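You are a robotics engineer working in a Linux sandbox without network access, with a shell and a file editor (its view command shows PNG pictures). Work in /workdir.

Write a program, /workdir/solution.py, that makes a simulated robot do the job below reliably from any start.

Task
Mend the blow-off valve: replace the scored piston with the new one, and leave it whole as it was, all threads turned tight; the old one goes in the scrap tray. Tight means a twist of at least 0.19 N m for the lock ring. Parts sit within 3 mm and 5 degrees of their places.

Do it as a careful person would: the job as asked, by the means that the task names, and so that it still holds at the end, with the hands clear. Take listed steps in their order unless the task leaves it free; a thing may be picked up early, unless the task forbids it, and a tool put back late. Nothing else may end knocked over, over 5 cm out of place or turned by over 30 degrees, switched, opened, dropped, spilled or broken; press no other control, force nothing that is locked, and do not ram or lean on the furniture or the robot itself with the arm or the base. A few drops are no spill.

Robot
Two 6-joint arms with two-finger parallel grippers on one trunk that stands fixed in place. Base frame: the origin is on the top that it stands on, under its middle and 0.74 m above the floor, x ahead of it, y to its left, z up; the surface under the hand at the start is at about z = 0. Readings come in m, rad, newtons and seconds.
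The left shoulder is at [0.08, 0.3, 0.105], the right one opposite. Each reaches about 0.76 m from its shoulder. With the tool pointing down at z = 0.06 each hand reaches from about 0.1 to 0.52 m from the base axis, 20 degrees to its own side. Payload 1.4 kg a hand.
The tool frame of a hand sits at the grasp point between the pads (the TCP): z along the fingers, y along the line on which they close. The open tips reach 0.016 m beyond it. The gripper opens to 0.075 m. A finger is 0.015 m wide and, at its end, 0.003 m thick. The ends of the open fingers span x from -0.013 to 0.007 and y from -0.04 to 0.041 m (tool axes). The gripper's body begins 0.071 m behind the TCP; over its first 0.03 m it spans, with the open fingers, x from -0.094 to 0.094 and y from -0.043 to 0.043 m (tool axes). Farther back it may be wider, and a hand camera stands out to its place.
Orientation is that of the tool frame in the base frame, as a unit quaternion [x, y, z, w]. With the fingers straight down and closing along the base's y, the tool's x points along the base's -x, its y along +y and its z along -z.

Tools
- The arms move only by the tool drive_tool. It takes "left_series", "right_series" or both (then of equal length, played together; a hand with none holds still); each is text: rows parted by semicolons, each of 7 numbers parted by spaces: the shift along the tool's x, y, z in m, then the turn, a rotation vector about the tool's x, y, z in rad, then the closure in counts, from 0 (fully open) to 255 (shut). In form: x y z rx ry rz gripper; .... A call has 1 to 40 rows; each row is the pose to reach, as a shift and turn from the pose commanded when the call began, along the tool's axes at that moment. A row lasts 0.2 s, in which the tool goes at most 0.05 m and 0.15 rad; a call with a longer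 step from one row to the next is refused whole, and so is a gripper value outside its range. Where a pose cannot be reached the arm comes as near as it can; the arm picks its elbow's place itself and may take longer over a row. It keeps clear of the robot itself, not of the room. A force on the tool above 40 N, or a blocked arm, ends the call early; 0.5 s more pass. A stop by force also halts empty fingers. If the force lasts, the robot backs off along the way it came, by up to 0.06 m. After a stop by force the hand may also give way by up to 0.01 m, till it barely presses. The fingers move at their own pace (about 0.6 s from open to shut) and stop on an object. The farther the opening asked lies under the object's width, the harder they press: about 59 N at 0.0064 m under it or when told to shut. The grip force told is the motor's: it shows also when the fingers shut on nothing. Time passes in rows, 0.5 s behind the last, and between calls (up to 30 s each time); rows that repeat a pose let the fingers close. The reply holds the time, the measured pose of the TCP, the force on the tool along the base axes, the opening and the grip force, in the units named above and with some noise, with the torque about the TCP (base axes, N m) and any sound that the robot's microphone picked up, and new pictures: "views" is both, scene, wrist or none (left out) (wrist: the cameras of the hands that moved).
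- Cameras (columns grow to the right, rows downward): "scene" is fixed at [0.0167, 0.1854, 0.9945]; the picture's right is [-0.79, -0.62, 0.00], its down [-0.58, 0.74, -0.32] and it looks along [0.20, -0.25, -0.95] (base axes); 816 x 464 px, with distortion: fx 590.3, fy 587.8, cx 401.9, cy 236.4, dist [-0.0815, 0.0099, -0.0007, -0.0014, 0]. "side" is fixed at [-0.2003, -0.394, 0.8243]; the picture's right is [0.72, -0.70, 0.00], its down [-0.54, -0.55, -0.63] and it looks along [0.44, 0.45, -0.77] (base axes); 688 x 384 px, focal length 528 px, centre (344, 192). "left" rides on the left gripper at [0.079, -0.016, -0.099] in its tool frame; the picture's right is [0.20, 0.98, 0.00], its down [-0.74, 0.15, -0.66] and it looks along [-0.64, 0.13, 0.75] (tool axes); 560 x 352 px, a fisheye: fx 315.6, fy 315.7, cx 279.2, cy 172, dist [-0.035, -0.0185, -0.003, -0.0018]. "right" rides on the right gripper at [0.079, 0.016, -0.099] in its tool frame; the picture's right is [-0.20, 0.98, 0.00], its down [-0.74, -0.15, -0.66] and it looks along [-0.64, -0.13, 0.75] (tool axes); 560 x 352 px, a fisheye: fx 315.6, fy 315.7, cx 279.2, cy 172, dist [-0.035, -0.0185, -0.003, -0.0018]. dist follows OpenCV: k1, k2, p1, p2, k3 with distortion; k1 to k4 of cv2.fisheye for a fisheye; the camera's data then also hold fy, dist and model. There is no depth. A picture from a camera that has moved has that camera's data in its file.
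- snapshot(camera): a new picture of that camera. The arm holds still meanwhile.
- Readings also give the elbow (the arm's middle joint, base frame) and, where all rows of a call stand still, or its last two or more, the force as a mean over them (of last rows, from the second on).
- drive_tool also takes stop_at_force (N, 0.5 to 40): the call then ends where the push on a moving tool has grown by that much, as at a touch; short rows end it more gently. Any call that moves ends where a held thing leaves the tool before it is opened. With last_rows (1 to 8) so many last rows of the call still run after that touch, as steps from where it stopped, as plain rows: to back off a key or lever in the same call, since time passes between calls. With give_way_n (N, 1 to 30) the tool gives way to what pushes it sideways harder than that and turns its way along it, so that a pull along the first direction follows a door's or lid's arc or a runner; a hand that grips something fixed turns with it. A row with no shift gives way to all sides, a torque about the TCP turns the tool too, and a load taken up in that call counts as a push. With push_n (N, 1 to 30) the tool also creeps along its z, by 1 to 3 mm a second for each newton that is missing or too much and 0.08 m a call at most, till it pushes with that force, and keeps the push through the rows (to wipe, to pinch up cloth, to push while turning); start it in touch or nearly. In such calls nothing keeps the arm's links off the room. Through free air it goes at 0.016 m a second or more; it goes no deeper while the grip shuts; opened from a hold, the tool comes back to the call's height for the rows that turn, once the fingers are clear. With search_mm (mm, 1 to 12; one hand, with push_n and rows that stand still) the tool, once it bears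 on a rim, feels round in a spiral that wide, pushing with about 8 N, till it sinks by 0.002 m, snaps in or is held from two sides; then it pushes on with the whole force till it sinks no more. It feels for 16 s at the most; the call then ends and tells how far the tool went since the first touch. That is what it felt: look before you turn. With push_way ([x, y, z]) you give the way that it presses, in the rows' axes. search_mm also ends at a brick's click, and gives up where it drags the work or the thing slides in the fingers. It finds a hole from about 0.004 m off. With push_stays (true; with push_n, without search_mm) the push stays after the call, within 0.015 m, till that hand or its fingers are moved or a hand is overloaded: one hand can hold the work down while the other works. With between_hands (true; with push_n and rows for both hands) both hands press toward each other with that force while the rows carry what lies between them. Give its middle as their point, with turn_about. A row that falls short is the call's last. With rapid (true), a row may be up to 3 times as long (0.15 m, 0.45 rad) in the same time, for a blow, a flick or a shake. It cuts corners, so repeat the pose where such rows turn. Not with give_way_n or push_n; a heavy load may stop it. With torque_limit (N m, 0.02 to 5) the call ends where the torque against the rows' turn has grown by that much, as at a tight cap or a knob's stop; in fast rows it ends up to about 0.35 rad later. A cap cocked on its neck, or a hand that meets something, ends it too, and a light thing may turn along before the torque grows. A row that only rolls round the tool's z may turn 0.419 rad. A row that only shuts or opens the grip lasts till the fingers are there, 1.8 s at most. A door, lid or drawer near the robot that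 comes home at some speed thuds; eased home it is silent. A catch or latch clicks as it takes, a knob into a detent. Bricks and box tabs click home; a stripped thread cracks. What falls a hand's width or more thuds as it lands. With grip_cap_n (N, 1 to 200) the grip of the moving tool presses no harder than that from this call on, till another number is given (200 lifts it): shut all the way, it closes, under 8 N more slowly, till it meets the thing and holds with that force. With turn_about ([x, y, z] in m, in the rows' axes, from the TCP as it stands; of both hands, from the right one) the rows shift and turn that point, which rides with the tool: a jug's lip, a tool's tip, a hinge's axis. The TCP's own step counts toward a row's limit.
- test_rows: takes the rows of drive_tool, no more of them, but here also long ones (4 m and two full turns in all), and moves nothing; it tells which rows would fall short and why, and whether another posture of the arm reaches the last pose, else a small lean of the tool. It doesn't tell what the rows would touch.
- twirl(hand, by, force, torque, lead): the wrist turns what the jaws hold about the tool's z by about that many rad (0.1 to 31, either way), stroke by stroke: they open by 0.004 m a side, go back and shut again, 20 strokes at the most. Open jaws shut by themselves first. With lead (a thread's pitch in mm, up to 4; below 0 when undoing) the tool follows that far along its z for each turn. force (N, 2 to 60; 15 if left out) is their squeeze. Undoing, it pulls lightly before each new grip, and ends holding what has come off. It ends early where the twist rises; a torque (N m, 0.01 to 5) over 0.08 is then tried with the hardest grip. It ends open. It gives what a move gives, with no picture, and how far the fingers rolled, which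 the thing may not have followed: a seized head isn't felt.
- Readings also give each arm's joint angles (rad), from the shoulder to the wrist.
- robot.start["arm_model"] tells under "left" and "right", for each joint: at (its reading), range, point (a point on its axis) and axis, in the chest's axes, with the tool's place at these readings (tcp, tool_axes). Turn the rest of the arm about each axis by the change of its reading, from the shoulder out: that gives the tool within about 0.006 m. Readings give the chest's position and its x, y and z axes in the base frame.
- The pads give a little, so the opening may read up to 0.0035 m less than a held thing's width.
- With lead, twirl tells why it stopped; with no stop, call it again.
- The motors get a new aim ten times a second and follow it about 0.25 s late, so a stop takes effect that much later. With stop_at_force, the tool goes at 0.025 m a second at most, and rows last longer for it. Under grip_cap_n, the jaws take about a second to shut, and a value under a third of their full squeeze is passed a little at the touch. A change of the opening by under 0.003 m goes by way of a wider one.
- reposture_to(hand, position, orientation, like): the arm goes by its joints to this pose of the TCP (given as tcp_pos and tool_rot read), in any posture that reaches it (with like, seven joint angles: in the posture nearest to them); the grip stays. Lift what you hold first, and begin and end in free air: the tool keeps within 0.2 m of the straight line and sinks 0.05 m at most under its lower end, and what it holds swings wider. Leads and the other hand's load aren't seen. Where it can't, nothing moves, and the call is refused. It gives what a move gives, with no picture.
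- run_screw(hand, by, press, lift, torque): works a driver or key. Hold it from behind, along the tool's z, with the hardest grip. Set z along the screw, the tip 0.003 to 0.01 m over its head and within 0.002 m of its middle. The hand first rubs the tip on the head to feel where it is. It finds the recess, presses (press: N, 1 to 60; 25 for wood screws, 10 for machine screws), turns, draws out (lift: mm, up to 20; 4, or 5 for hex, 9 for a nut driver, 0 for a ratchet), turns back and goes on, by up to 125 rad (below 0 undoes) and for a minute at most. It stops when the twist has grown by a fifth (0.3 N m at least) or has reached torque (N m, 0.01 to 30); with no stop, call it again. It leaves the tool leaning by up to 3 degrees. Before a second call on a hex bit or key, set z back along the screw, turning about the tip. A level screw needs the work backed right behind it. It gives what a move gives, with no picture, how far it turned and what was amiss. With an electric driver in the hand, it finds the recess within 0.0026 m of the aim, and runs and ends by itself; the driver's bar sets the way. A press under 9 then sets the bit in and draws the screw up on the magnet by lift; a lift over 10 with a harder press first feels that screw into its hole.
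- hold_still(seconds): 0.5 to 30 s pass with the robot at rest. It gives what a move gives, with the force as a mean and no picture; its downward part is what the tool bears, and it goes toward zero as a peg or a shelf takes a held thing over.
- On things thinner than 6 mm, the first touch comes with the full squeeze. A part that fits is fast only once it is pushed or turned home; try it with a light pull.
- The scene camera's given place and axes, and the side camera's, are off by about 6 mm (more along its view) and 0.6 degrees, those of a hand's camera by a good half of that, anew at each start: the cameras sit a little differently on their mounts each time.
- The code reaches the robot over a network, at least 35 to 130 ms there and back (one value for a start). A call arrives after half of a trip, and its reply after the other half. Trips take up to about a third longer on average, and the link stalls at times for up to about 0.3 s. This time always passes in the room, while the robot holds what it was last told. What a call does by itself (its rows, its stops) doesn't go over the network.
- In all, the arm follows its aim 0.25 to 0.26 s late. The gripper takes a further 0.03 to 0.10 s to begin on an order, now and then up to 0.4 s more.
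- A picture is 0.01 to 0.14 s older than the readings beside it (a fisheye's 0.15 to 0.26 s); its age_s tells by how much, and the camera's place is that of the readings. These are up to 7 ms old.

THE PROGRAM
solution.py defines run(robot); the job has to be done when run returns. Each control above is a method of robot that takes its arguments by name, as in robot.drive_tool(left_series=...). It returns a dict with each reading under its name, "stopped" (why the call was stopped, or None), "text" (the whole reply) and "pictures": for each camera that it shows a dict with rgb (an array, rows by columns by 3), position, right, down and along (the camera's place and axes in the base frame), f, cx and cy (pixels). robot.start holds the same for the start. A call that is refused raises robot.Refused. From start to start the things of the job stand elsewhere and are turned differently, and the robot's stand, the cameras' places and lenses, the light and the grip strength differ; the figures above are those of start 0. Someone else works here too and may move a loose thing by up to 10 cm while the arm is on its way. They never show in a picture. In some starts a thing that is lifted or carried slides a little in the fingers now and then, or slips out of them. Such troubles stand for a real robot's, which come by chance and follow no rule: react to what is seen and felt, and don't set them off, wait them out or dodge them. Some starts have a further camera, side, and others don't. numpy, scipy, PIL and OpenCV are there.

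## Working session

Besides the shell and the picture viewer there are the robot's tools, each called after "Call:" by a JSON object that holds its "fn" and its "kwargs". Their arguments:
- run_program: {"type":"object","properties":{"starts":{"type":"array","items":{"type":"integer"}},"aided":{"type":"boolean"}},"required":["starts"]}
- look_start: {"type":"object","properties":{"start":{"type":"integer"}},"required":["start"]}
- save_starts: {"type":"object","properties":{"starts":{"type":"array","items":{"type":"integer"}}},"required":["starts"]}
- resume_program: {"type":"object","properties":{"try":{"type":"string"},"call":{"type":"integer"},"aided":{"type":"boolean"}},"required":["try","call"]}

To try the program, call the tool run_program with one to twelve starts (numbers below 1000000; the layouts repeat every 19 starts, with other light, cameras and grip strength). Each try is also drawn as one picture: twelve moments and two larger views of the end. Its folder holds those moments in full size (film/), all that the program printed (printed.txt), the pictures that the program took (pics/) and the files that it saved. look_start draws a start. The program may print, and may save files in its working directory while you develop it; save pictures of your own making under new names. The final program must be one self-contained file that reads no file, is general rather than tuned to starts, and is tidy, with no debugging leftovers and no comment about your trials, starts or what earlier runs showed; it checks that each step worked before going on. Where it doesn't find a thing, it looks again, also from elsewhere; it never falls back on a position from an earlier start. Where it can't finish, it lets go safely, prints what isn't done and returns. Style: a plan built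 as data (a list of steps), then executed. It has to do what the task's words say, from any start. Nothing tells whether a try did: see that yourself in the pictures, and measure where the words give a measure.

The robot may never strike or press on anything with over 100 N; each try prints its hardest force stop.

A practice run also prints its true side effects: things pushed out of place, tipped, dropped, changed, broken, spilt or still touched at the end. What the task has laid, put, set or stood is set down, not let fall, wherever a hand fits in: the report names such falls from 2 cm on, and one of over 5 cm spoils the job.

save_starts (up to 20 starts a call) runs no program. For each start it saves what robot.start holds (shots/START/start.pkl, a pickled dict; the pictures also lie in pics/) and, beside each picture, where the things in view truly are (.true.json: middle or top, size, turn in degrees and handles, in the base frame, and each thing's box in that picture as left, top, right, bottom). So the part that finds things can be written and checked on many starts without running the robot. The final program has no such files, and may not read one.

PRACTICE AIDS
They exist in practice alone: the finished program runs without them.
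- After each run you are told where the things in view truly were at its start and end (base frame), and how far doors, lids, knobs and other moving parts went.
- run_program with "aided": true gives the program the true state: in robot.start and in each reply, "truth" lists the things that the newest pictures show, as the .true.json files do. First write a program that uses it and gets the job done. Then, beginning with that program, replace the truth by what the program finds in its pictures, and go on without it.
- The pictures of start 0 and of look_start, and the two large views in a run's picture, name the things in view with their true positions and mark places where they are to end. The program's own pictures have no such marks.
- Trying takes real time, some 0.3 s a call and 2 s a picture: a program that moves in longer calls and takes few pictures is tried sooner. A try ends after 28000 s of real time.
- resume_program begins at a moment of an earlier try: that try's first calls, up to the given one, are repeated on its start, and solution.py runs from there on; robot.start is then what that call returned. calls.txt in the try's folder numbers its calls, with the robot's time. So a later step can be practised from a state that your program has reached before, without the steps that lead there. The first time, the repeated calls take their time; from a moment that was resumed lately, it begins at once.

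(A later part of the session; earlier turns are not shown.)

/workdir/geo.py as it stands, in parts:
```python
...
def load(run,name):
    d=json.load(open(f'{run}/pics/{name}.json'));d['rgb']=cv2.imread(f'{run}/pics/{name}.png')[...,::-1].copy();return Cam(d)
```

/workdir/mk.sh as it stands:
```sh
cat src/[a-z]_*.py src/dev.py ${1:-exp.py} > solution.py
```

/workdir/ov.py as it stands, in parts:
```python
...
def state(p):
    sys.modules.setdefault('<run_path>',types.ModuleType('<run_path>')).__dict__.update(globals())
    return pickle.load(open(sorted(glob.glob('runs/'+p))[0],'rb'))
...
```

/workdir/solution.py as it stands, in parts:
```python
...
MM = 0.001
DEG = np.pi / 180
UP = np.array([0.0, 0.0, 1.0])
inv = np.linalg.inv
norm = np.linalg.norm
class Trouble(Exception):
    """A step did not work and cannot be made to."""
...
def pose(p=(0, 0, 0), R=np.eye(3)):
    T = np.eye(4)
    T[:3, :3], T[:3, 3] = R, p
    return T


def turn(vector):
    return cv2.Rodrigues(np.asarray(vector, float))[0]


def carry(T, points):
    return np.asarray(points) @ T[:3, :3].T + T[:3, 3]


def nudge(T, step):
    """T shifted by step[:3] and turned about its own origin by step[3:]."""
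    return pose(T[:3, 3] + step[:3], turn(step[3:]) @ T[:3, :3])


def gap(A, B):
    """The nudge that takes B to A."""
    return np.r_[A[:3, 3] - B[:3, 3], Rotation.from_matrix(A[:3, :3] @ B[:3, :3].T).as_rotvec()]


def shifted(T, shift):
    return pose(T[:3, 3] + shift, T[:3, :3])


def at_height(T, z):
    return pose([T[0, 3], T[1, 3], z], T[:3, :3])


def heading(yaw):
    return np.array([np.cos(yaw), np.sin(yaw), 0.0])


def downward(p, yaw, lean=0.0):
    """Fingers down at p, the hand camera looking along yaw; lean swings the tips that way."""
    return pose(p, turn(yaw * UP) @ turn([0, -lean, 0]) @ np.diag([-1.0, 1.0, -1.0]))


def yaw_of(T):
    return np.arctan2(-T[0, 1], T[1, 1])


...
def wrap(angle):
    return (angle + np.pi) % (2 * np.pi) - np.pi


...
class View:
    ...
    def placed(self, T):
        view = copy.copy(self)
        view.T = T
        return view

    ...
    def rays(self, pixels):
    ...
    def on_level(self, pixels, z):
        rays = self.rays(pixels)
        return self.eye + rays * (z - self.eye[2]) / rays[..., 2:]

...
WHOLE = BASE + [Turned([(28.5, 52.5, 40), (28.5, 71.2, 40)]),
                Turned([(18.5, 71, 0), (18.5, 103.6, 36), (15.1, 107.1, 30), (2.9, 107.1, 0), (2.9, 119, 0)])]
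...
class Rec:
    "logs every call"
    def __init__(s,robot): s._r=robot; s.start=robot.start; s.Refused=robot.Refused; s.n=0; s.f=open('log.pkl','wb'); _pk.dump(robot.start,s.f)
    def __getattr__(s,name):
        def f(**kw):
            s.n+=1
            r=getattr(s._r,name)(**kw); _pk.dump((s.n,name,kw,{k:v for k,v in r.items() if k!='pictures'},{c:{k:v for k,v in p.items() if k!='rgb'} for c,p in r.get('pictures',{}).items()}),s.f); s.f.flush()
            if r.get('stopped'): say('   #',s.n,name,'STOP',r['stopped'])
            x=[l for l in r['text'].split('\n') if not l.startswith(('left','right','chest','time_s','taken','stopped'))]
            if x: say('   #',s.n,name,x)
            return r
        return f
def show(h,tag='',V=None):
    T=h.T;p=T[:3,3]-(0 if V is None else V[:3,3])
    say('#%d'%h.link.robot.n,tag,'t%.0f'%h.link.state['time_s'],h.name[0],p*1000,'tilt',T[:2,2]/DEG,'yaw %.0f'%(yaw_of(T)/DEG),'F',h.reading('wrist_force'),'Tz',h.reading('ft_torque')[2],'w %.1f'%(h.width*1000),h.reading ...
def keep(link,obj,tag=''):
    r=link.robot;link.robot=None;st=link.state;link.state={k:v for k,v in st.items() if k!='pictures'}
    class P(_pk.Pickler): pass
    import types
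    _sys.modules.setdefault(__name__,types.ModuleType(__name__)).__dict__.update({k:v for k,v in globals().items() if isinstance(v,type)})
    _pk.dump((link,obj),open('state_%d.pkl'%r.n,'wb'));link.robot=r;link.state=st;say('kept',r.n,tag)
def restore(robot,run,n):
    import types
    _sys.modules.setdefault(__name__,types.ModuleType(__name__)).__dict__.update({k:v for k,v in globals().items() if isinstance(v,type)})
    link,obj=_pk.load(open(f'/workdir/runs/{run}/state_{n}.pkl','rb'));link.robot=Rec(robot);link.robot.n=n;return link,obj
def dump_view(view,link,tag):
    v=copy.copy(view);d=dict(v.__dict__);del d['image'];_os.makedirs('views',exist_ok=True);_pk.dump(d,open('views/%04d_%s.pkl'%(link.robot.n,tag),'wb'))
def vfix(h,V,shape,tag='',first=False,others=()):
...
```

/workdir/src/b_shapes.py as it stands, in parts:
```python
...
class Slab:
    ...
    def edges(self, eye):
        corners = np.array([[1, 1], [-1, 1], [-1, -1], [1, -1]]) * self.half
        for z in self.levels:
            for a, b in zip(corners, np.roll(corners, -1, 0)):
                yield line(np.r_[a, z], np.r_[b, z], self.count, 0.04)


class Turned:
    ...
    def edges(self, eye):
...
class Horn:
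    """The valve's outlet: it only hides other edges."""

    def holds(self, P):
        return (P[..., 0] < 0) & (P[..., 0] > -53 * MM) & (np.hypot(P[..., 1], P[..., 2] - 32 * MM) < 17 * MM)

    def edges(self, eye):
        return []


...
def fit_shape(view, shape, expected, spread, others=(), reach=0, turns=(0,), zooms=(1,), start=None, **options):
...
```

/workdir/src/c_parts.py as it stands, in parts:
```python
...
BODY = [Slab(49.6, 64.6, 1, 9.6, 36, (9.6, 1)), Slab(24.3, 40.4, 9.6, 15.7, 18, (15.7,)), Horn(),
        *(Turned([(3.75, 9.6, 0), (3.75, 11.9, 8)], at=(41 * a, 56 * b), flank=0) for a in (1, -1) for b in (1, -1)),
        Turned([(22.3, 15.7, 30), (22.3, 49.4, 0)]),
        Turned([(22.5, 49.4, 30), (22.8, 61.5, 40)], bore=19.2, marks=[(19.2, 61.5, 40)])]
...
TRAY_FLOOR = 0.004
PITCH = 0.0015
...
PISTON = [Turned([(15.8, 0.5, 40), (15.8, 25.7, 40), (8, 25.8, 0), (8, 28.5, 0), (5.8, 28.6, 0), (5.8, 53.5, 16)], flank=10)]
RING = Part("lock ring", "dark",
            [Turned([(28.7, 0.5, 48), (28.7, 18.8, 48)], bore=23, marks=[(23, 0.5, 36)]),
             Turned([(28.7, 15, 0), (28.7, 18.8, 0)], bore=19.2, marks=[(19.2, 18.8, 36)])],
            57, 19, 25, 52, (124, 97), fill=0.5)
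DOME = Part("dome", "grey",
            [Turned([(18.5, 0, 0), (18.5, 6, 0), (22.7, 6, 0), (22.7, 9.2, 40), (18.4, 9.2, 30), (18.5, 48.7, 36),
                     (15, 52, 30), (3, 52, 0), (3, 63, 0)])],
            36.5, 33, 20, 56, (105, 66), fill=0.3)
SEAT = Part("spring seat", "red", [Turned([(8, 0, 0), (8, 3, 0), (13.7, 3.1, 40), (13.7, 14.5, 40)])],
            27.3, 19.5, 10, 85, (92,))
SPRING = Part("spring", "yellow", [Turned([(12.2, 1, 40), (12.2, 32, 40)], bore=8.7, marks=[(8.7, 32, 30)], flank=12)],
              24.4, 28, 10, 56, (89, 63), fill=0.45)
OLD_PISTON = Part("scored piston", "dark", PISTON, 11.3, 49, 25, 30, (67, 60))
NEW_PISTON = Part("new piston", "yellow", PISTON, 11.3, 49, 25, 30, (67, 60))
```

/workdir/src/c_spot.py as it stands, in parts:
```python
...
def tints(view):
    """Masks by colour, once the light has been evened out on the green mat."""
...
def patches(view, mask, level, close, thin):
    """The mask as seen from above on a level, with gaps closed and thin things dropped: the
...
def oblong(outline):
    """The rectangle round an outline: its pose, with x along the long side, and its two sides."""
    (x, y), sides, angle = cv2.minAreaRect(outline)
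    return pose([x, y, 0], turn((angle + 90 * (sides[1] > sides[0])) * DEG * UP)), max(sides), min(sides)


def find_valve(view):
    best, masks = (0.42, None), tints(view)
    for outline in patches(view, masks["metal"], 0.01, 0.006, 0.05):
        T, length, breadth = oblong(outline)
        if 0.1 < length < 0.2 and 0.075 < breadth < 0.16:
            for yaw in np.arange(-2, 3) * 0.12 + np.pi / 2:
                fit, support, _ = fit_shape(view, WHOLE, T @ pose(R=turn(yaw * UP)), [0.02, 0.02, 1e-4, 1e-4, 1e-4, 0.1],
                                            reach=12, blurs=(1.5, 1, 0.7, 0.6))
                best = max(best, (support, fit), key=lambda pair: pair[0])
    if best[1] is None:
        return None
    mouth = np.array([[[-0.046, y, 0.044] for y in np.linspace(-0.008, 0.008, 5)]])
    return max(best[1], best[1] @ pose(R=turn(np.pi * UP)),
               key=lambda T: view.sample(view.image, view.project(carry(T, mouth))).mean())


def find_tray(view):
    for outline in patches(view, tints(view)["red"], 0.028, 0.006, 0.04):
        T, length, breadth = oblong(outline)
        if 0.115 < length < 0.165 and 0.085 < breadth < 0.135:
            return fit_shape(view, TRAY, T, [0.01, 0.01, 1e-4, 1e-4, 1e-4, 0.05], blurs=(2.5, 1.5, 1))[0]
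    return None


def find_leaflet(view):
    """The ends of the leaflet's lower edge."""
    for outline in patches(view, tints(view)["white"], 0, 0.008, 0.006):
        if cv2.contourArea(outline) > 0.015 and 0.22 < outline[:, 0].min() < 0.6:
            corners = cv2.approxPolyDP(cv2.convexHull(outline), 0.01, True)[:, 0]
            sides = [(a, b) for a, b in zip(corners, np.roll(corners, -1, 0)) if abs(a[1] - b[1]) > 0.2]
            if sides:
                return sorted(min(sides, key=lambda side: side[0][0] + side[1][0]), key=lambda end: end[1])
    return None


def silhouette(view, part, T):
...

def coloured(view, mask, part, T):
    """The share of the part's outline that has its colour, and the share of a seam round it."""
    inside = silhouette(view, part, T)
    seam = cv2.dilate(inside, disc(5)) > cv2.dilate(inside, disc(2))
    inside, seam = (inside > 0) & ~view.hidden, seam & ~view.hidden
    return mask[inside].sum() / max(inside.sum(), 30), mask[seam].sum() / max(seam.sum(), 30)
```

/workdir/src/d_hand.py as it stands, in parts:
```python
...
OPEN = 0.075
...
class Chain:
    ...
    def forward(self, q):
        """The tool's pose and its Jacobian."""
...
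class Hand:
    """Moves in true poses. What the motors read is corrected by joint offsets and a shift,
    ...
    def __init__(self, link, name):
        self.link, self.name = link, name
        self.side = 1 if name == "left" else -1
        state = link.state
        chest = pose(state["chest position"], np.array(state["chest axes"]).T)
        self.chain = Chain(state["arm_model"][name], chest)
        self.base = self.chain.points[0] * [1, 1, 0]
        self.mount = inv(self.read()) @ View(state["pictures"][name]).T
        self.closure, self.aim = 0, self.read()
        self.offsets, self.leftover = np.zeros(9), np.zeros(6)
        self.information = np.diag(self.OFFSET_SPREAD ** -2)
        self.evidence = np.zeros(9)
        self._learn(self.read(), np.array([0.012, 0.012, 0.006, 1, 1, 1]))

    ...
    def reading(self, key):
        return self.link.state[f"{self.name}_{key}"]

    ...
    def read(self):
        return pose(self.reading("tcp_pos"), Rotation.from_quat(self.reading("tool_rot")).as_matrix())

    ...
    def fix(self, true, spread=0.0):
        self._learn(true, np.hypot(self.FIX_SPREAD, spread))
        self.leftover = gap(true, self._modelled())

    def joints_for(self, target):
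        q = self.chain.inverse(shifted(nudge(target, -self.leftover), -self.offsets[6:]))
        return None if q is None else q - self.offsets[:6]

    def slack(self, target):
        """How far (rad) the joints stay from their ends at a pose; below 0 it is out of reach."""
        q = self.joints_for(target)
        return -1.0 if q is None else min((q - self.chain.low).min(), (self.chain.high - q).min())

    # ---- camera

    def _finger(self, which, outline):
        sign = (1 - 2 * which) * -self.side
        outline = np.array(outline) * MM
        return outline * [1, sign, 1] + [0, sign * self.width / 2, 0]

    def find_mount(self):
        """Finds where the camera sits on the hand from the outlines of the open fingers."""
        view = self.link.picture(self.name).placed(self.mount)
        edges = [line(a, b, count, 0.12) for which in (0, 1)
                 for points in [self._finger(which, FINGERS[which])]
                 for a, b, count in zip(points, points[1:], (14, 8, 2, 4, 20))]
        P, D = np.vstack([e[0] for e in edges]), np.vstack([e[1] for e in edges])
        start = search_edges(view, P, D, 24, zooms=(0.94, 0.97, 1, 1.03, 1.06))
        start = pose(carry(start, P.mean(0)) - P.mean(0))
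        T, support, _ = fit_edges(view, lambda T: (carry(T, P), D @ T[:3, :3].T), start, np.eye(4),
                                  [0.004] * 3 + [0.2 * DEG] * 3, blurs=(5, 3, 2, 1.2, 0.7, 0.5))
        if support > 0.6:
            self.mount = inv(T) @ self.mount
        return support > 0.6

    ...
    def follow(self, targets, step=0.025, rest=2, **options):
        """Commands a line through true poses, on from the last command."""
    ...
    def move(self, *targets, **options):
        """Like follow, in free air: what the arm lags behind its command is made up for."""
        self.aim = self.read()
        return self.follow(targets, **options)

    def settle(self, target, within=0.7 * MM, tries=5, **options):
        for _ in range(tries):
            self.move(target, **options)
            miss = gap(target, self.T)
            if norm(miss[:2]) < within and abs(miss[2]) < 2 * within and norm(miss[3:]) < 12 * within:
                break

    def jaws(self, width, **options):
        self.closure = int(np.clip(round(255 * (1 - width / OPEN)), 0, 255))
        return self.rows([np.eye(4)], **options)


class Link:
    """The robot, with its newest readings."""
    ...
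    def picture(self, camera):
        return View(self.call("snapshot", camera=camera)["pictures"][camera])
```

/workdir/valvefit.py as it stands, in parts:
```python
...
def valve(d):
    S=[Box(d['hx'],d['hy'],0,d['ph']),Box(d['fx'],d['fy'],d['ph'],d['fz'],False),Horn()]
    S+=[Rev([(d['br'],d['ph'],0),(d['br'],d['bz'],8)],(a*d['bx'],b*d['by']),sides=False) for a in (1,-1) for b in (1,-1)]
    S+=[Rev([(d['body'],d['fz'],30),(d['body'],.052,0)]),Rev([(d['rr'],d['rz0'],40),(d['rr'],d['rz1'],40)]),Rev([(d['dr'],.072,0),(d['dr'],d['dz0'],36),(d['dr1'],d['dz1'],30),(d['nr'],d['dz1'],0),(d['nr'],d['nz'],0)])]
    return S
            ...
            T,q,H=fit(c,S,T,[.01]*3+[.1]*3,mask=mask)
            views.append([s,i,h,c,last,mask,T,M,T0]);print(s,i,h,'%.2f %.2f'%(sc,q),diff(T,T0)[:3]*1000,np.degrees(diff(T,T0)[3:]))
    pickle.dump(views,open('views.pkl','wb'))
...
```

View /workdir/v/m.png

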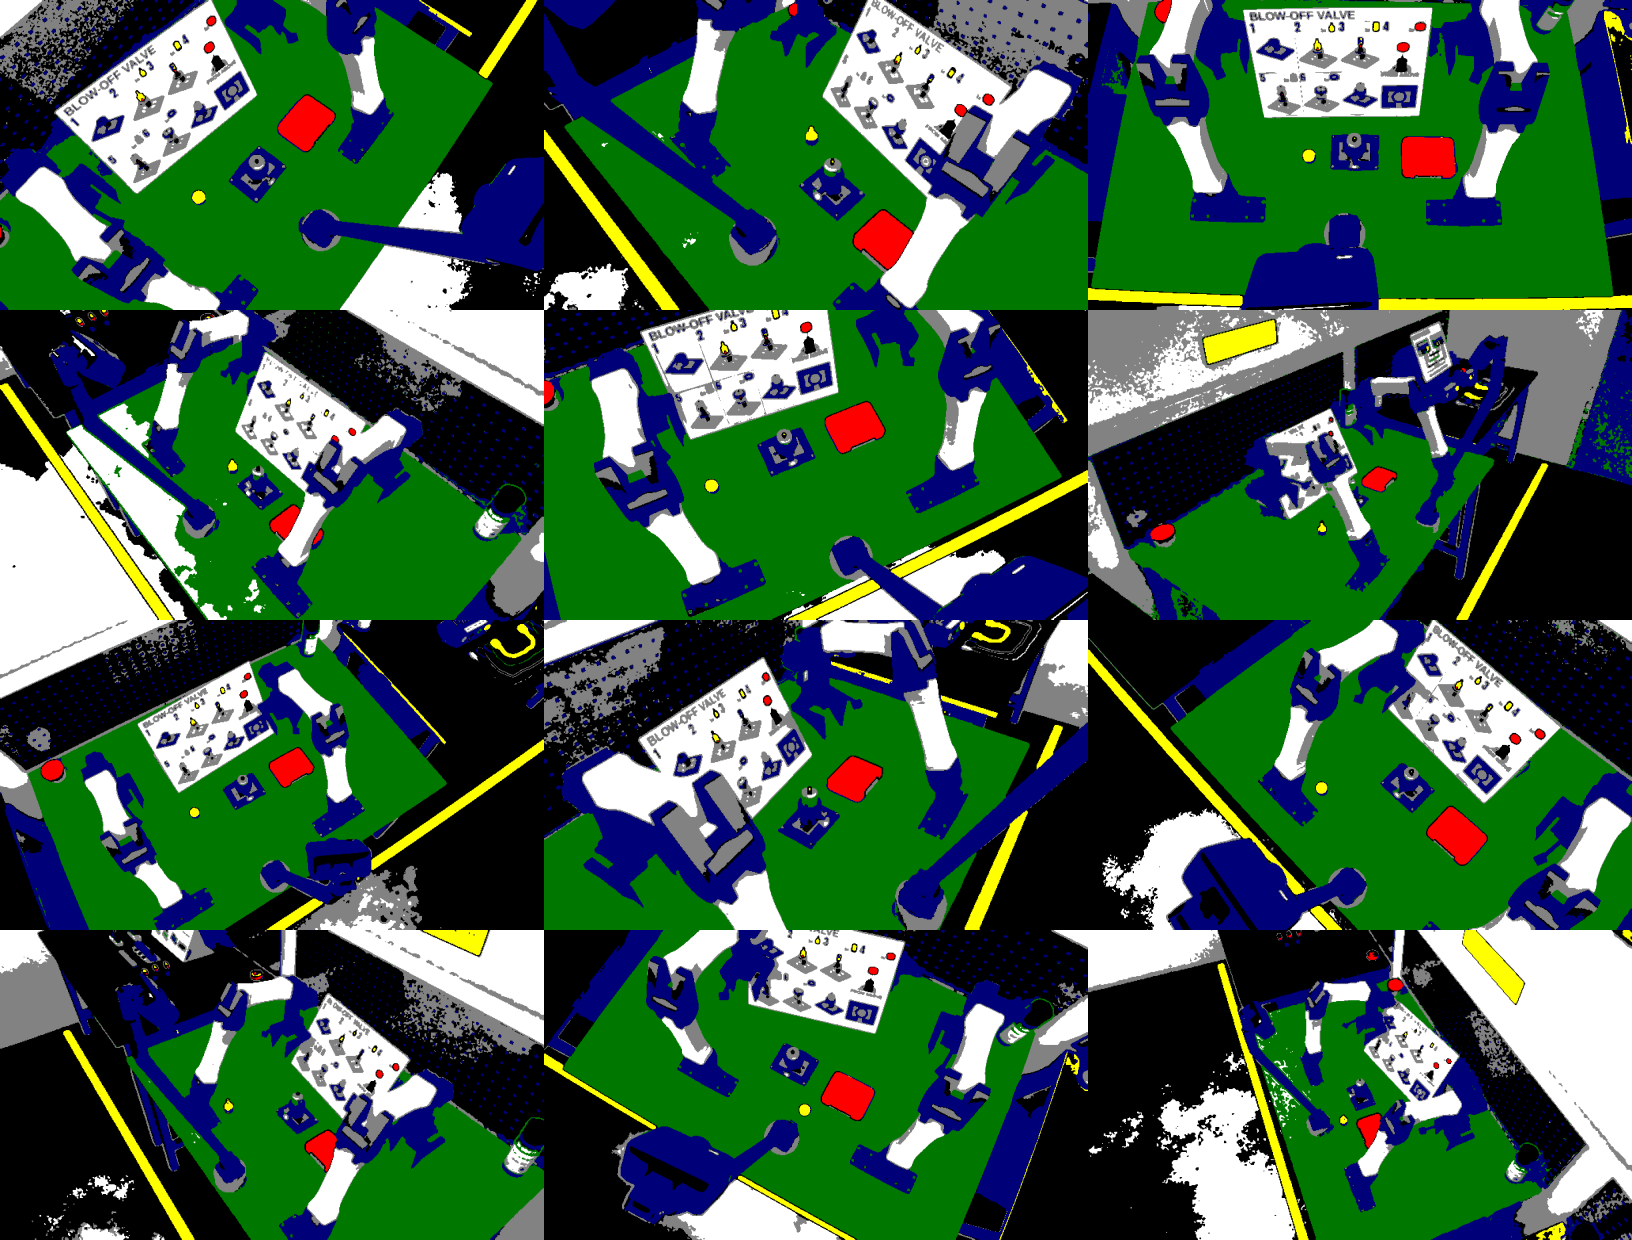

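```bash
cd /workdir && python3 - <<'EOF'
import re
p='src/b_shapes.py';s=open(p).read()
s=s.replace('''    """The valve's outlet: it only hides other edges."""

    def holds(self, P):
        return (P[..., 0] < 0) & (P[..., 0] > -53 * MM) & (np.hypot(P[..., 1], P[..., 2] - 32 * MM) < 17 * MM)''','''    """The valve's outlet, on either side of it: it only hides other edges."""

    def holds(self, P):
        return (abs(abs(P[..., 0]) - 38 * MM) < 15 * MM) & (np.hypot(P[..., 1], P[..., 2] - 32 * MM) < 17 * MM)''')
open(p,'w').write(s)
p='src/c_spot.py';s=open(p).read()
a=s.index('def find_valve');b=s.index('def find_tray')
s=s[:a]+'''def find_valve(view):
    fits = []
    for outline in patches(view, tints(view)["metal"], 0.01, 0.006, 0.05):
        T, length, breadth = oblong(outline)
        if 0.1 < length < 0.2 and 0.075 < breadth < 0.16 and T[0, 3] > 0.11:
            fits += [fit_shape(view, WHOLE, T @ pose(R=turn(yaw * UP)), [0.02, 0.02, 1e-4, 1e-4, 1e-4, 0.1],
                               reach=12, blurs=(1.5, 1, 0.7, 0.6))
                     for yaw in np.arange(-2, 3) * 0.12 + np.pi / 2]
    return max([(None, 0.5), *fits], key=lambda fit: fit[1])[0]


'''+s[b:]
s=s.replace("if abs(a[1] - b[1]) > 0.2]","if abs(a[1] - b[1]) > 0.2 and a[0] + b[0] < 1.3]")
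s=s.rstrip()+'''


ON_TABLE = np.array([0.01, 0.01, 0.002, 0.015, 0.015, 1e-3])


def find_part(view, part, near, within, others=()):
    """The pose of a part that stands on the table, no farther than `within` from `near`."""
    mask = tints(view)[part.tint]
    count, _, stats, middles = cv2.connectedComponentsWithStats(
        cv2.morphologyEx(mask.astype(np.uint8), cv2.MORPH_OPEN, np.ones((3, 3), np.uint8)))
    fits = [(0.5, None)]
    for area, middle in zip(stats[1:, 4], middles[1:]):
        if view.rays(middle)[2] > -0.3:
            continue
        T = at_height(pose(view.on_level(middle, part.height * (0.8 if part is DOME else 0.45))), 0)
        if norm(T[:2, 3] - near[:2]) > within + part.radius or not 0.12 < area / (silhouette(view, part, T).sum() + 1) < 1.8:
            continue
        scale = view.focal[0] / norm(T[:3, 3] - view.eye)
        T, support, _ = fit_shape(view, part.shape, T, ON_TABLE, others, reach=int(scale * part.radius * 0.7) + 2,
                                  blurs=(2.5, 1.5, 0.9, 0.7) if view.fisheye else (1.2, 0.7))
        share, seam = coloured(view, mask, part, T)
        if share > part.fill and seam < 0.4 and norm(T[:2, 3] - near[:2]) < within:
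            fits.append((support, T))
    return max(fits, key=lambda fit: fit[0])[1]


'''
open(p,'w').write(s)
p='src/d_hand.py';s=open(p).read()
s=s.replace('''        q = self.joints_for(target)
        return self.chain.forward(q)[0] if q is not None else target @ inv(self.T) @ self.read()
''','''        """The pose to command for a true one; the tips swing outward where the wrist bends no farther."""
        outward = np.cross(heading(self.bearing(target[:3, 3])), UP)
        for _ in range(20):
            q = self.joints_for(target)
            excess = 0.05 if q is None else q[3] - self.chain.high[3] + 0.02
            if excess <= 0:
                return self.chain.forward(q)[0]
            target = nudge(target, np.r_[0, 0, 0, (excess + 0.003) * outward])
        raise Trouble(f"the {self.name} hand cannot reach {np.round(target[:3, 3], 2)}")
''')
s=s.replace('''    # ---- camera
''','''    def bearing(self, point):
        return np.arctan2(point[1] - self.base[1], point[0] - self.base[0])

    # ---- camera
''')
open(p,'w').write(s)
EOF
cat > src/e_room.py <<'EOF'
# ---------------------------------------------------------------- what stands where

class Block:
    """An obstacle: a box whose upright edges are rounded outward by `radius`."""

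    def __init__(self, T, half, radius=0.0):
        self.inverse, self.half, self.radius = inv(T), np.array(half), radius

    def distance(self, points):
        q = abs(carry(self.inverse, points)) - self.half
        across = norm(np.maximum(q[..., :2], 0), axis=-1) + np.minimum(q[..., :2].max(-1), 0) - self.radius
        return np.hypot(np.maximum(across, 0), np.maximum(q[..., 2], 0)) + np.minimum(np.maximum(across, q[..., 2]), 0)


def post(point, radius, height):
    return Block(pose([point[0], point[1], 0]), (0, 0, height), radius)


def hand_points(opening):
    """Points on the outside of a hand, in its tool frame."""
    half = opening / MM / 2
    fingers = [[x, side * y, z] for z, back, thick in ((16, -8, 3), (0, -20, 6), (-20, -35, 12), (-40, -60, 21), (-65, -94, 28))
               for x in np.linspace(6, back, 4) for y in (half, half + thick) for side in (1, -1)]
    body = [[x, y, z] for x in (6, -44, -94) for y in (-45, 0, 45) for z in (-71, -100)]
    wrist = [[r * np.cos(a) - 44, r * np.sin(a), z] for r, z in ((35, -140), (70, -200), (70, -240)) for a in np.arange(8) * np.pi / 4]
    camera = [[x, y, z] for x in (60, 97) for y in (-34, 0, 34) for z in (-85, -120)]
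    return np.array(fingers + body + wrist + camera) * MM


class Bench:
    """Where things were last seen."""

    LEAFLET_LEAN, LEAFLET_HEIGHT = 27 * DEG, 0.3

    def __init__(self, bases):
        self.bases = bases
        self.valve = self.tray = self.leaflet = None
        self.stack = [OLD_PISTON, SPRING, SEAT, DOME, RING]
        self.loose = {}

    def on_valve(self, part, lift=0.0):
        return shifted(self.valve, (part.home + lift) * UP)

    def bodies(self, but=None):
        return ([(part.shape, self.on_valve(part)) for part in self.stack if part is not but]
                + [(part.shape, T) for part, T in self.loose.items() if part is not but])

    def obstacles(self, but=()):
        blocks = [post((0, 0), 0.055, 0.08), post((0, 0), 0.04, 0.6)]
        for base in self.bases:
            blocks += [post(base, 0.045, 0.15), Block(pose(base), (0.04, 0.105, 0.012))]
        if self.valve is not None:
            blocks.append(Block(self.valve, (0.05, 0.065, 0.016)))
            if "valve" not in but:
                top = max([0.062] + [part.home + part.height for part in self.stack])
                blocks += [post(self.valve[:3, 3], 0.029, top), Block(self.valve, (0.053, 0.017, 0.05))]
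        if self.tray is not None and "tray" not in but:
            blocks.append(Block(self.tray, (0.066, 0.051, 0.03)))
        if self.leaflet is not None:
            a, b = self.leaflet
            R = turn(np.arctan2(a[0] - b[0], b[1] - a[1]) * UP) @ turn([0, self.LEAFLET_LEAN, 0])
            face = pose(np.r_[(a + b) / 2, 0], R) @ pose([0.1, 0, 0])
            blocks.append(Block(face, (0.1, norm(a - b) / 2, self.LEAFLET_HEIGHT)))
        return blocks + [post(T[:3, 3], part.radius, part.height) for part, T in self.loose.items() if part not in but]

    def clearance(self, poses, opening, but=()):
        points = np.vstack([carry(T, hand_points(opening)) for T in poses])
        return min(block.distance(points).min() for block in self.obstacles(but))


EOF
cat > src/f_job.py <<'EOF'
# ---------------------------------------------------------------- the job

CRUISE = 0.155
SWING = 1.4
UPRIGHT = np.diag([-1.0, 1.0, -1.0])


class Job:
    def __init__(self, robot):
        self.link = Link(robot)
        self.hands = [Hand(self.link, name) for name in ("left", "right")]
        self.bench = Bench([hand.base for hand in self.hands])
        self.hand = self.held = self.hold = None
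        self.trained = set()

    # ---- getting about

    def travel(self, target, but=()):
        """Up to the cruising height, round the arm's base by the clearest arc, and down to the target."""
        hand = self.hand

        def polar(T):
            bearing = hand.bearing(T[:3, 3])
            return np.array([norm(T[:2, 3] - hand.base[:2]), bearing, wrap(yaw_of(T) - bearing)])

        def arc(limit):
            a, b = polar(hand.T), polar(target)
            corners = [a, np.r_[min(a[0], limit), a[1:]], np.r_[min(b[0], limit), b[1:]], b]
            steps = [p + (q - p) * t for p, q in zip(corners, corners[1:])
                     for t in np.linspace(0, 1, 1 + int(np.ceil(abs((q - p) / [0.03, 0.1, 0.14]).max())))[1:]]
            return [downward(hand.base + r * heading(bearing) + CRUISE * UP, bearing + roll) for r, bearing, roll in [a, *steps]]

        path = max((arc(limit) for limit in (1, 0.32, 0.28, 0.24, 0.2)),
                   key=lambda path: min(self.bench.clearance(path, hand.width, but), 0.02))
        hand.move(*path, target)

    def park(self):
        hand = self.hand
        if hand is not None:
            self.travel(downward(hand.base + 0.24 * heading(1.2 * hand.side) + CRUISE * UP, 1.2 * hand.side))
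            self.hand = None

    def use(self, hand):
        if hand is not self.hand:
            self.park()
            self.hand = hand
        if hand.name not in self.trained:
            self.train()

    def stance(self, hand, point, heights, opening, but=()):
        """How well (1 at best, below 0 not at all) a hand can work over a point, and at which yaw."""
        bearing, best = hand.bearing(point), (-9.0, 0.0)
        for roll in sorted(np.linspace(-1.8, 1.8, 13), key=abs):
            if best[0] < 1 - 0.1 * abs(roll):
                poses = [downward([point[0], point[1], z], bearing + roll) for z in heights]
                room = self.bench.clearance(poses, opening, but) / 0.02
                best = max(best, (min(1, room, *(hand.slack(T) / 0.12 for T in poses)) - 0.1 * abs(roll), bearing + roll))
        return best

    def stance_at_valve(self, hand, part):
        heights = part.home + part.grip, part.gates[0] + part.grip
        return self.stance(hand, self.bench.valve[:3, 3], heights, self.opening(part), ["valve"])

    def stance_at(self, hand, part, point, but=()):
        heights = point[2] + part.grip, point[2] + part.grip + 0.03
        return self.stance(hand, point, heights, self.opening(part), [part, *but])

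    @staticmethod
    def opening(part):
        return min(OPEN, part.width + 0.022)

    # ---- seeing

    def survey(self):
        """Takes both arms out of the way and finds the valve, the tray, the leaflet and the new piston."""
        bench = self.bench
        for hand in self.hands:
            self.hand, T = hand, hand.T
            hand.move(shifted(T, (0.22 - norm(T[:2, 3] - hand.base[:2])) * heading(hand.bearing(T[:3, 3])) + 0.02 * UP))
            self.park()
        for view in self.overviews():
            for name, find in ("valve", find_valve), ("tray", find_tray), ("leaflet", find_leaflet):
                if getattr(bench, name) is None:
                    setattr(bench, name, find(view))
            if NEW_PISTON not in bench.loose and bench.valve is not None:
                T = find_part(view, NEW_PISTON, bench.valve[:3, 3], 0.4)
                if T is not None:
                    bench.loose[NEW_PISTON] = T
            if bench.valve is not None and bench.tray is not None and bench.leaflet is not None and bench.loose:
                break
        if bench.valve is None:
            raise Trouble("the valve is nowhere to be seen")
        self.main = min(self.hands, key=lambda hand: norm(hand.base - bench.valve[:3, 3]))

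    def overviews(self):
        for camera in "scene", "side", "scene":
            if camera in self.link.state["pictures"]:
                yield self.link.picture(camera)

    def train(self):
        """Learns where a hand truly is by looking at the valve from several sides."""
        hand, point = self.hand, self.bench.valve[:3, 3]
        bearing, mounted, fixes = hand.bearing(point), False, 0
        for back, roll, z in (0.08, 0, 0.155), (0.075, 0.9, 0.14), (0.075, -0.9, 0.14), (0.05, 0, 0.155):
            target = downward(point - back * heading(bearing + roll) + z * UP, bearing + roll)
            if fixes and self.bench.clearance([target], OPEN) < 0.015:
                continue
            self.travel(target)
            mounted = mounted or hand.find_mount()
            fixes += self.look(wide=not fixes, must=False) is not None
        if not fixes:
            raise Trouble(f"the {hand.name} hand's camera does not find the valve")
        self.trained.add(hand.name)

    def look(self, wide=False, must=True):
        """A hand's picture at the valve; it corrects the hand's pose and that of what it holds."""
        hand, bench = self.hand, self.bench
        for wide in wide, True:
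            view = hand.look()
            others = bench.bodies()
            if self.held:
                self.check_hold(view)
                others.append((self.held.shape, hand.T @ self.hold))
            if wide:
                T, support, _ = fit_shape(view, WHOLE if RING in bench.stack else BODY, bench.valve, [0.02] * 3 + [0.1] * 3,
                                          others, reach=70, turns=(-0.07, 0, 0.07), zooms=(0.92, 1, 1.08))
            else:
                T, support, _ = fit_shape(view, BODY, bench.valve, [0.003] * 3 + [0.01] * 3, others, reach=10)
            if support > 0.5:
                hand.fix(bench.valve @ inv(T) @ hand.T)
                return view.placed(hand.T @ hand.mount)
        if must:
            raise Trouble("the valve is not where it was")
        return None

    def check_hold(self, view):
        hand, part = self.hand, self.held
        view = view.placed(hand.mount)
        self.hold, support, _ = fit_shape(view, part.shape, self.gripped, [0.003, 0.001, 0.001, 0.01, 0.02, 1e-3])

    def line_up(self, target, within=0.7 * MM, tries=4):
        """Brings the hand to a pose at the valve, by sight. `target` gives the pose after each look."""
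        for _ in range(tries):
            self.hand.settle(target(), within, tries=3)
            self.look()
            miss = gap(target(), self.hand.T)
            if norm(miss[:2]) < 1.3 * within and abs(miss[2]) < 3 * within:
                break

    # ---- gripping and letting go

    def grip(self, part, T):
        """Shuts the fingers on a part that stands at T."""
        hand = self.hand
        hand.jaws(0, grip_cap_n=part.squeeze)
        if abs(hand.width - part.width) > 0.003:
            raise Trouble(f"the fingers did not close on the {part.name}")
        self.held = part
        hold = inv(hand.T) @ T
        lean = np.arctan2(hold[0, 2], -hold[2, 2])
        self.hold = self.gripped = pose([hold[0, 3], 0, hold[2, 3]], turn([0, -lean, 0]) @ UPRIGHT)

    def release(self):
        self.hand.jaws(self.opening(self.held))
        self.held = None

    def placing(self, point, yaw):
        """The hand's pose that stands the held part upright on a point."""
        return pose(point, turn(yaw * UP)) @ inv(pose(self.hold[:3, 3], self.hold[:3, :3]))

    def touch_down(self, target, force=4):
        """Lowers the hand till what it holds bears on something."""
        hand = self.hand
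        for _ in range(8):
            before = hand.T[2, 3]
            reply = hand.follow([at_height(target, max(target[2, 3] - 0.012, before - 0.07))], step=0.0025, rest=1, stop_at_force=force)
            if before - hand.T[2, 3] < 0.001:
                return

    def rise(self, z):
        self.hand.move(at_height(self.hand.T, z), step=0.012)

    # ---- the steps

    def take_off(self, part, hand):
        self.use(hand)
        bench = self.bench
        yaw = self.stance_at_valve(hand, part)[1]
        over = lambda z: downward(bench.valve[:3, 3] + (z + part.grip) * UP, yaw)
        self.travel(over(part.gates[0] + 0.01), ["valve"])
        hand.jaws(self.opening(part))
        self.line_up(lambda: over(part.home + 0.025), 0.002, 2)
        self.line_up(lambda: over(part.home), 0.001, 2)
        self.grip(part, bench.on_valve(part))
        bench.stack.remove(part)
        self.look()
        self.lift_off(part)

    def lift_off(self, part):
        hand, point = self.hand, self.bench.valve[:3, 3]
        yaw = yaw_of(hand.T)
        for z in np.arange(part.home + 0.012, part.gates[0] + 0.02, 0.015):
            hand.move(self.placing(point + z * UP, yaw), step=0.006)
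        self.look()

    def unscrew(self, part):
        self.use(self.main)
        hand, bench = self.hand, self.bench
        point = bench.valve[:3, 3]
        bearing, lift = hand.bearing(point), 0.0
        at = lambda roll, z: downward(point + (part.home + part.grip + z) * UP, bearing + roll)
        self.travel(at(-SWING, 0.07), ["valve"])
        hand.jaws(OPEN)
        self.line_up(lambda: at(-SWING, 0.06), 0.002, 2)
        self.line_up(lambda: at(-SWING, 0.025), 0.002, 2)
        for stroke in range(16):
            self.line_up(lambda: at(-SWING, lift), 0.001, 2)
            self.grip(part, bench.on_valve(part, lift))
            rise = PITCH * SWING / np.pi
            hand.follow([at(SWING * (2 * t - 1), lift + rise * t) for t in np.linspace(0, 1, 22)[1:]])
            lift = min(lift + rise, 0.005)
            low = hand.T[2, 3]
            hand.follow([at(SWING, lift + 0.016)], step=0.004)
            if hand.T[2, 3] - low > 0.005:
                bench.stack.remove(part)
                self.lift_off(part)
                return
            hand.follow([at(SWING, lift)], step=0.008)
            self.release()
            hand.move(*[at(roll, lift + 0.002) for roll in np.linspace(SWING, -SWING, 22)])
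        raise Trouble("the lock ring does not come off")

    def free_spot(self, part, hands):
        """The place nearest the valve where the part can stand and these hands can get at it."""
        bench = self.bench
        grid = np.array([[x, y, 0] for x in np.arange(0.08, 0.45, 0.015) for y in np.arange(-0.55, 0.55, 0.015)])
        room = np.min([block.distance(grid) for block in bench.obstacles([part])], 0) - part.radius
        cost = norm(grid - bench.valve[:3, 3], axis=1) + 6 * np.maximum(0.05 - room, 0)
        for hand in hands:
            cost += 4 * np.maximum(abs(norm(grid - hand.base, axis=1) - 0.26) - 0.08, 0)
        order = [i for i in np.argsort(cost) if room[i] > 0.02][:40]
        for least in 0.85, 0.5, 0.1:
            for i in order:
                if all(self.stance_at(hand, part, grid[i])[0] > least for hand in hands):
                    return grid[i]
        raise Trouble(f"there is no room for the {part.name}")

    def set_down(self, point, but=()):
        hand, part = self.hand, self.held
        yaw = self.stance_at(hand, part, point, but)[1]
        self.travel(self.placing(point + 0.04 * UP, yaw), but)
        self.check_hold(hand.look())
        hand.move(self.placing(point + 0.014 * UP, yaw), step=0.01)
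        self.touch_down(self.placing(point, yaw))
        T = hand.T @ self.hold
        self.release()
        self.bench.loose[part] = pose(T[:3, 3])
        self.rise(max(0.1, point[2] + part.height + 0.04))
        find_part(hand.look(), part, T[:3, 3], 0.02)

    def lay_aside(self, part):
        if self.held is not part:
            self.take_off(part, self.main)
        self.set_down(self.free_spot(part, [self.main]))

    def best_hand(self, part, point, but=()):
        return max(self.hands, key=lambda hand: 0.2 * (hand is self.hand) + min(
            self.stance_at_valve(hand, part)[0], self.stance_at(hand, part, point, but)[0]))

    def scrap(self, part):
        point = self.bench.tray[:3, 3] + TRAY_FLOOR * UP
        self.take_off(part, self.best_hand(part, point, ["tray"]))
        self.set_down(point, ["tray"])

    def pick_up(self, part):
        bench = self.bench
        self.use(self.best_hand(part, bench.loose[part][:3, 3]))
        hand = self.hand
        point = bench.loose[part][:3, 3]
        yaw = self.stance_at(hand, part, point)[1]
        self.travel(downward(point - 0.02 * heading(yaw) + 0.11 * UP, yaw))
        hand.jaws(self.opening(part))
        for z in part.height + 0.03, part.grip + 0.012, part.grip, None:
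            T = find_part(hand.look(), part, point, 0.03)
            if T is None:
                raise Trouble(f"the {part.name} is gone")
            point = T[:3, 3]
            if z:
                hand.settle(downward(point + z * UP, yaw), 0.0012, tries=3, step=0.012)
        self.grip(part, pose(point))
        del bench.loose[part]
        self.check_hold(hand.look())
        self.rise(hand.T[2, 3] + 0.02)

    def insert(self, part):
        hand, bench = self.hand, self.bench
        point = bench.valve[:3, 3]
        yaw = self.stance_at_valve(hand, part)[1]
        self.travel(self.placing(point + (part.gates[0] + 0.012) * UP, yaw), ["valve"])
        self.look()
        for z in part.gates:
            self.line_up(lambda: self.placing(point + z * UP, yaw), 0.0006)
        self.touch_down(self.placing(point + part.home * UP, yaw))
        self.look()

    def put_on(self, part):
        self.pick_up(part)
        self.insert(part)
        self.release()
        self.bench.stack.append(part)
        self.rise(part.home + part.height + 0.03)
        self.look()


PLAN = [("survey",), ("unscrew", RING), ("lay_aside", RING), ("lay_aside", DOME), ("lay_aside", SEAT),
        ("lay_aside", SPRING), ("scrap", OLD_PISTON), ("put_on", NEW_PISTON), ("put_on", SPRING),
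        ("put_on", SEAT), ("put_on", DOME), ("pick_up", RING), ("insert", RING)]


EOF
cat > src/dev.py <<'EOF'
import pickle as _pk, sys as _sys, os as _os, time as _time, traceback as _tb, types as _types
np.set_printoptions(precision=1,suppress=True,linewidth=250)
_out=open('out.txt','w',buffering=1)
_J=[None];_t0=_time.time()
def say(*a): print(*a,file=_out)
_NAMES={'lock ring':'lock ring','dome':'valve dome','spring seat':'spring seat','spring':'piston spring','scored piston':'scored piston','new piston':'new piston'}
class Rec:
    "logs every call"
    def __init__(s,robot): s._r=robot; s.start=robot.start; s.Refused=robot.Refused; s.n=0; s.f=open('log.pkl','wb'); _pk.dump({k:v for k,v in robot.start.items() if k!='pictures'},s.f)
    def __getattr__(s,name):
        def f(**kw):
            s.n+=1
            r=getattr(s._r,name)(**kw); _pk.dump((s.n,name,kw,{k:v for k,v in r.items() if k!='pictures'},{c:{k:v for k,v in p.items() if k!='rgb'} for c,p in r.get('pictures',{}).items()}),s.f); s.f.flush()
            if r.get('stopped'): say('   #',s.n,name,'STOP',r['stopped'][:110 if 'as much as was asked' not in r['stopped'] else 60])
            x=[l for l in r['text'].split('\n') if not l.startswith(('left','right','chest','time_s','taken','stopped'))]
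            if x: say('   #',s.n,name,'TEXT',x)
            return r
        return f
def _v0():
    b=_J[0].bench
    return np.zeros(3) if b.valve is None else b.valve[:3,3]
def show(h,tag=''):
    T=h.T;p=T[:3,3]-_v0();j=_J[0]
    say('#%d'%h.link.robot.n,tag,'t%.0f'%h.link.state['time_s'],h.name[0],p*1000,'tilt',T[:2,2]/DEG,'roll %.0f'%(wrap(yaw_of(T)-h.bearing(T[:3,3]))/DEG),'F',h.reading('wrist_force'),'Tz',h.reading('ft_torque')[2],'w %.1f'%(h.width*1000),h.reading('finger_force'),*(('part',((T@j.hold)[:3,3]-_v0())*1e3) if j.held else ()))
def _reg(): _sys.modules.setdefault(__name__,_types.ModuleType(__name__)).__dict__.update({k:v for k,v in globals().items() if isinstance(v,type)})
_PARTS={k:v for k,v in globals().items() if isinstance(v,Part)}
class _P(_pk.Pickler):
    def persistent_id(s,o): return next((k for k,v in _PARTS.items() if v is o),None)
class _U(_pk.Unpickler):
    def persistent_load(s,k): return _PARTS[k]
def keep(job,step,tag=''):
    link=job.link;r=link.robot;link.robot=None;st=link.state;link.state={k:(v if k!='pictures' else dict.fromkeys(v)) for k,v in st.items()}
    _reg();_P(open('state_%d.pkl'%r.n,'wb')).dump((job,step));link.robot=r;link.state=st;say('kept',r.n,tag)
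def restore(robot,run,n):
    _reg();job,step=_U(open(f'/workdir/runs/{run}/state_{n}.pkl','rb')).load();job.link.robot=Rec(robot);job.link.robot.n=n;_J[0]=job;return job,step
def truth(L,name=None):
    d={t['name']:t for t in L.state.get('truth',[]) if 'centre' in t and not any(n in t['name'] for n in ('leaf','tub','aero'))}
    return d.get(_NAMES.get(name,name)) if name else d
def tr(L,*names):
    say('      truth',' | '.join('%s %s y%.0f t%.0f'%(k,(np.array(t['centre'])*1e3).round().astype(int),t['yaw'],t['tilt']) for k,t in truth(L).items() if not names or k in [_NAMES.get(n,n) for n in names]))
def dump_view(view,link,tag,**more):
    d=dict(view.__dict__);d.pop('image');d.update(more);d['truth']=truth(link);_os.makedirs('views',exist_ok=True);_pk.dump(d,open('views/%04d_%s.pkl'%(link.robot.n,tag),'wb'))
K6=np.array([1e3,1e3,1e3,57.3,57.3,57.3])
def _wrap(owner,name,after=None,before=None):
    f=getattr(owner,name) if owner else globals()[name]
    def g(*a,**k):
        if before: before(*a,**k)
        r=f(*a,**k)
        if after: after(r,*a,**k)
        return r
    if owner: setattr(owner,name,g)
    else: globals()[name]=g
_last={}
def _fit(r,view,shape,expected,*a,**k):
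    _last['fit']=r
    if view.fisheye or shape is not WHOLE:
        nm='valve' if shape is BODY or shape is WHOLE else next((p.name for p in _PARTS.values() if p.shape is shape),'?')
        say('      fit',nm,'%.2f'%r[1],gap(r[0],expected)*K6,'at',r[0][:3,3]*1e3 if nm!='valve' else '')
_wrap(None,'fit_shape',_fit)
_wrap(None,'coloured',lambda r,v,m,p,*a,**k:say('      colour',p.name,'%.2f %.2f'%r))
_wrap(None,'find_part',lambda r,v,p,*a,**k:(say('      found',p.name,None if r is None else r[:3,3]*1e3),tr(_J[0].link,p.name)))
def _look(r,h):
    j=_J[0];dump_view(r,h.link,h.name[0]+'_'+(j.held.name.replace(' ','') if j.held else ''),mount=h.mount,V=j.bench.valve,hold=j.hold if j.held else None,held=j.held.name if j.held else None,stack=[p.name for p in j.bench.stack],width=h.width,loose={p.name:T for p,T in j.bench.loose.items()})
    if j.held: tr(h.link,j.held.name)
_wrap(Hand,'look',_look)
_wrap(Link,'picture',lambda r,L,camera:dump_view(r,L,camera) if camera in('scene','side') else None)
_wrap(Hand,'rows',lambda r,h,poses,**k:show(h,'%d%s'%(len(poses),' '+str(k) if k else '')))
_wrap(Hand,'find_mount',lambda r,h:say('mount',r,h.mount[:3,3]*1e3))
_wrap(Job,'stance',lambda r,j,h,p,*a,**k:_last.update(stance=r))
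for _n in ('train','take_off','lift_off','set_down','pick_up','insert','park','touch_down','release','grip'):
    if hasattr(Job,_n): _wrap(Job,_n,before=lambda j,*a,_n=_n,**k:say('--',_n,*[x.name for x in a if isinstance(x,(Part,Hand))]))
def play(job,first=0,last=99):
    for i,(name,*args) in list(enumerate(PLAN))[first:last]:
        keep(job,i);say('==',i,name,*[a.name for a in args],'real %.0f'%(_time.time()-_t0))
        getattr(job,name)(*args)
    keep(job,min(last,len(PLAN)));say('== end real %.0f'%(_time.time()-_t0))
def fresh(robot):
    _J[0]=Job(Rec(robot));return _J[0]
def guarded(f):
    def run(robot):
        try: f(robot)
        except Exception: say(_tb.format_exc());print(_tb.format_exc()[-300:])
    return run
EOF
cat > exp.py <<'EOF'
@guarded
def run(robot):
    play(fresh(robot))
EOF
sh mk.sh; python3 -c "
import os;os.chdir('/tmp');exec(open('/workdir/solution.py').read())"
```

```text
(no output)
```

Call:
{"fn": "run_program", "kwargs": {"starts": [0], "aided": true}}

```text
start 0: the program ran to its end; ended at 491 s after 309 calls; force stops 0; side effects: none; picture: runs/009_start0/film.png
truly, at the start (base frame, m): new piston middle [0.289, 0.124, 0.027], turned 101.0 degrees; valve dome middle [0.215, -0.02, 0.088], turned -90.0 degrees; lock ring middle [0.215, -0.02, 0.062], turned -90.0 degrees; scrap top [0.2, -0.21, 0.004], turned -90.0 degrees; scrap tray middle [0.2, -0.21, 0.015], turned -90.0 degrees; leaflet middle [0.487, -0.004, 0.133], turned -99.0 degrees; sealed tub middle [0.63, 0.53, 0.025], turned -104.0 degrees; aerosol can middle [0.63, -0.58, 0.098], turned -76.0 degrees
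truly, at the end (base frame, m): new piston middle [0.215, -0.02, 0.057], turned 76.0 degrees; piston spring middle [0.215, -0.02, 0.072], turned -90.0 degrees; spring seat middle [0.215, -0.02, 0.093], turned -89.0 degrees; valve dome middle [0.317, -0.12, 0.031], turned -167.0 degrees; lock ring middle [0.078, -0.111, 0.01], turned -156.0 degrees; scored piston middle [0.203, -0.21, 0.031], turned -120.0 degrees; scrap top [0.2, -0.21, 0.004], turned -90.0 degrees; scrap tray middle [0.2, -0.21, 0.015], turned -90.0 degrees; leaflet middle [0.487, -0.004, 0.133], turned -99.0 degrees

    ~~~~~~~~~~~~~~~~~^^^^^^^
  File "solution.py", line 1096, in put_on
    self.pick_up(part)
    ~~~~~~~~~~~~^^^^^^
  File "solution.py", line 1156, in g
    r=f(*a,**k)
  File "solution.py", line 1075, in pick_up
    raise Trouble(f"the {part.name} is gone")
<run_path>.Trouble: the dome is gone
```

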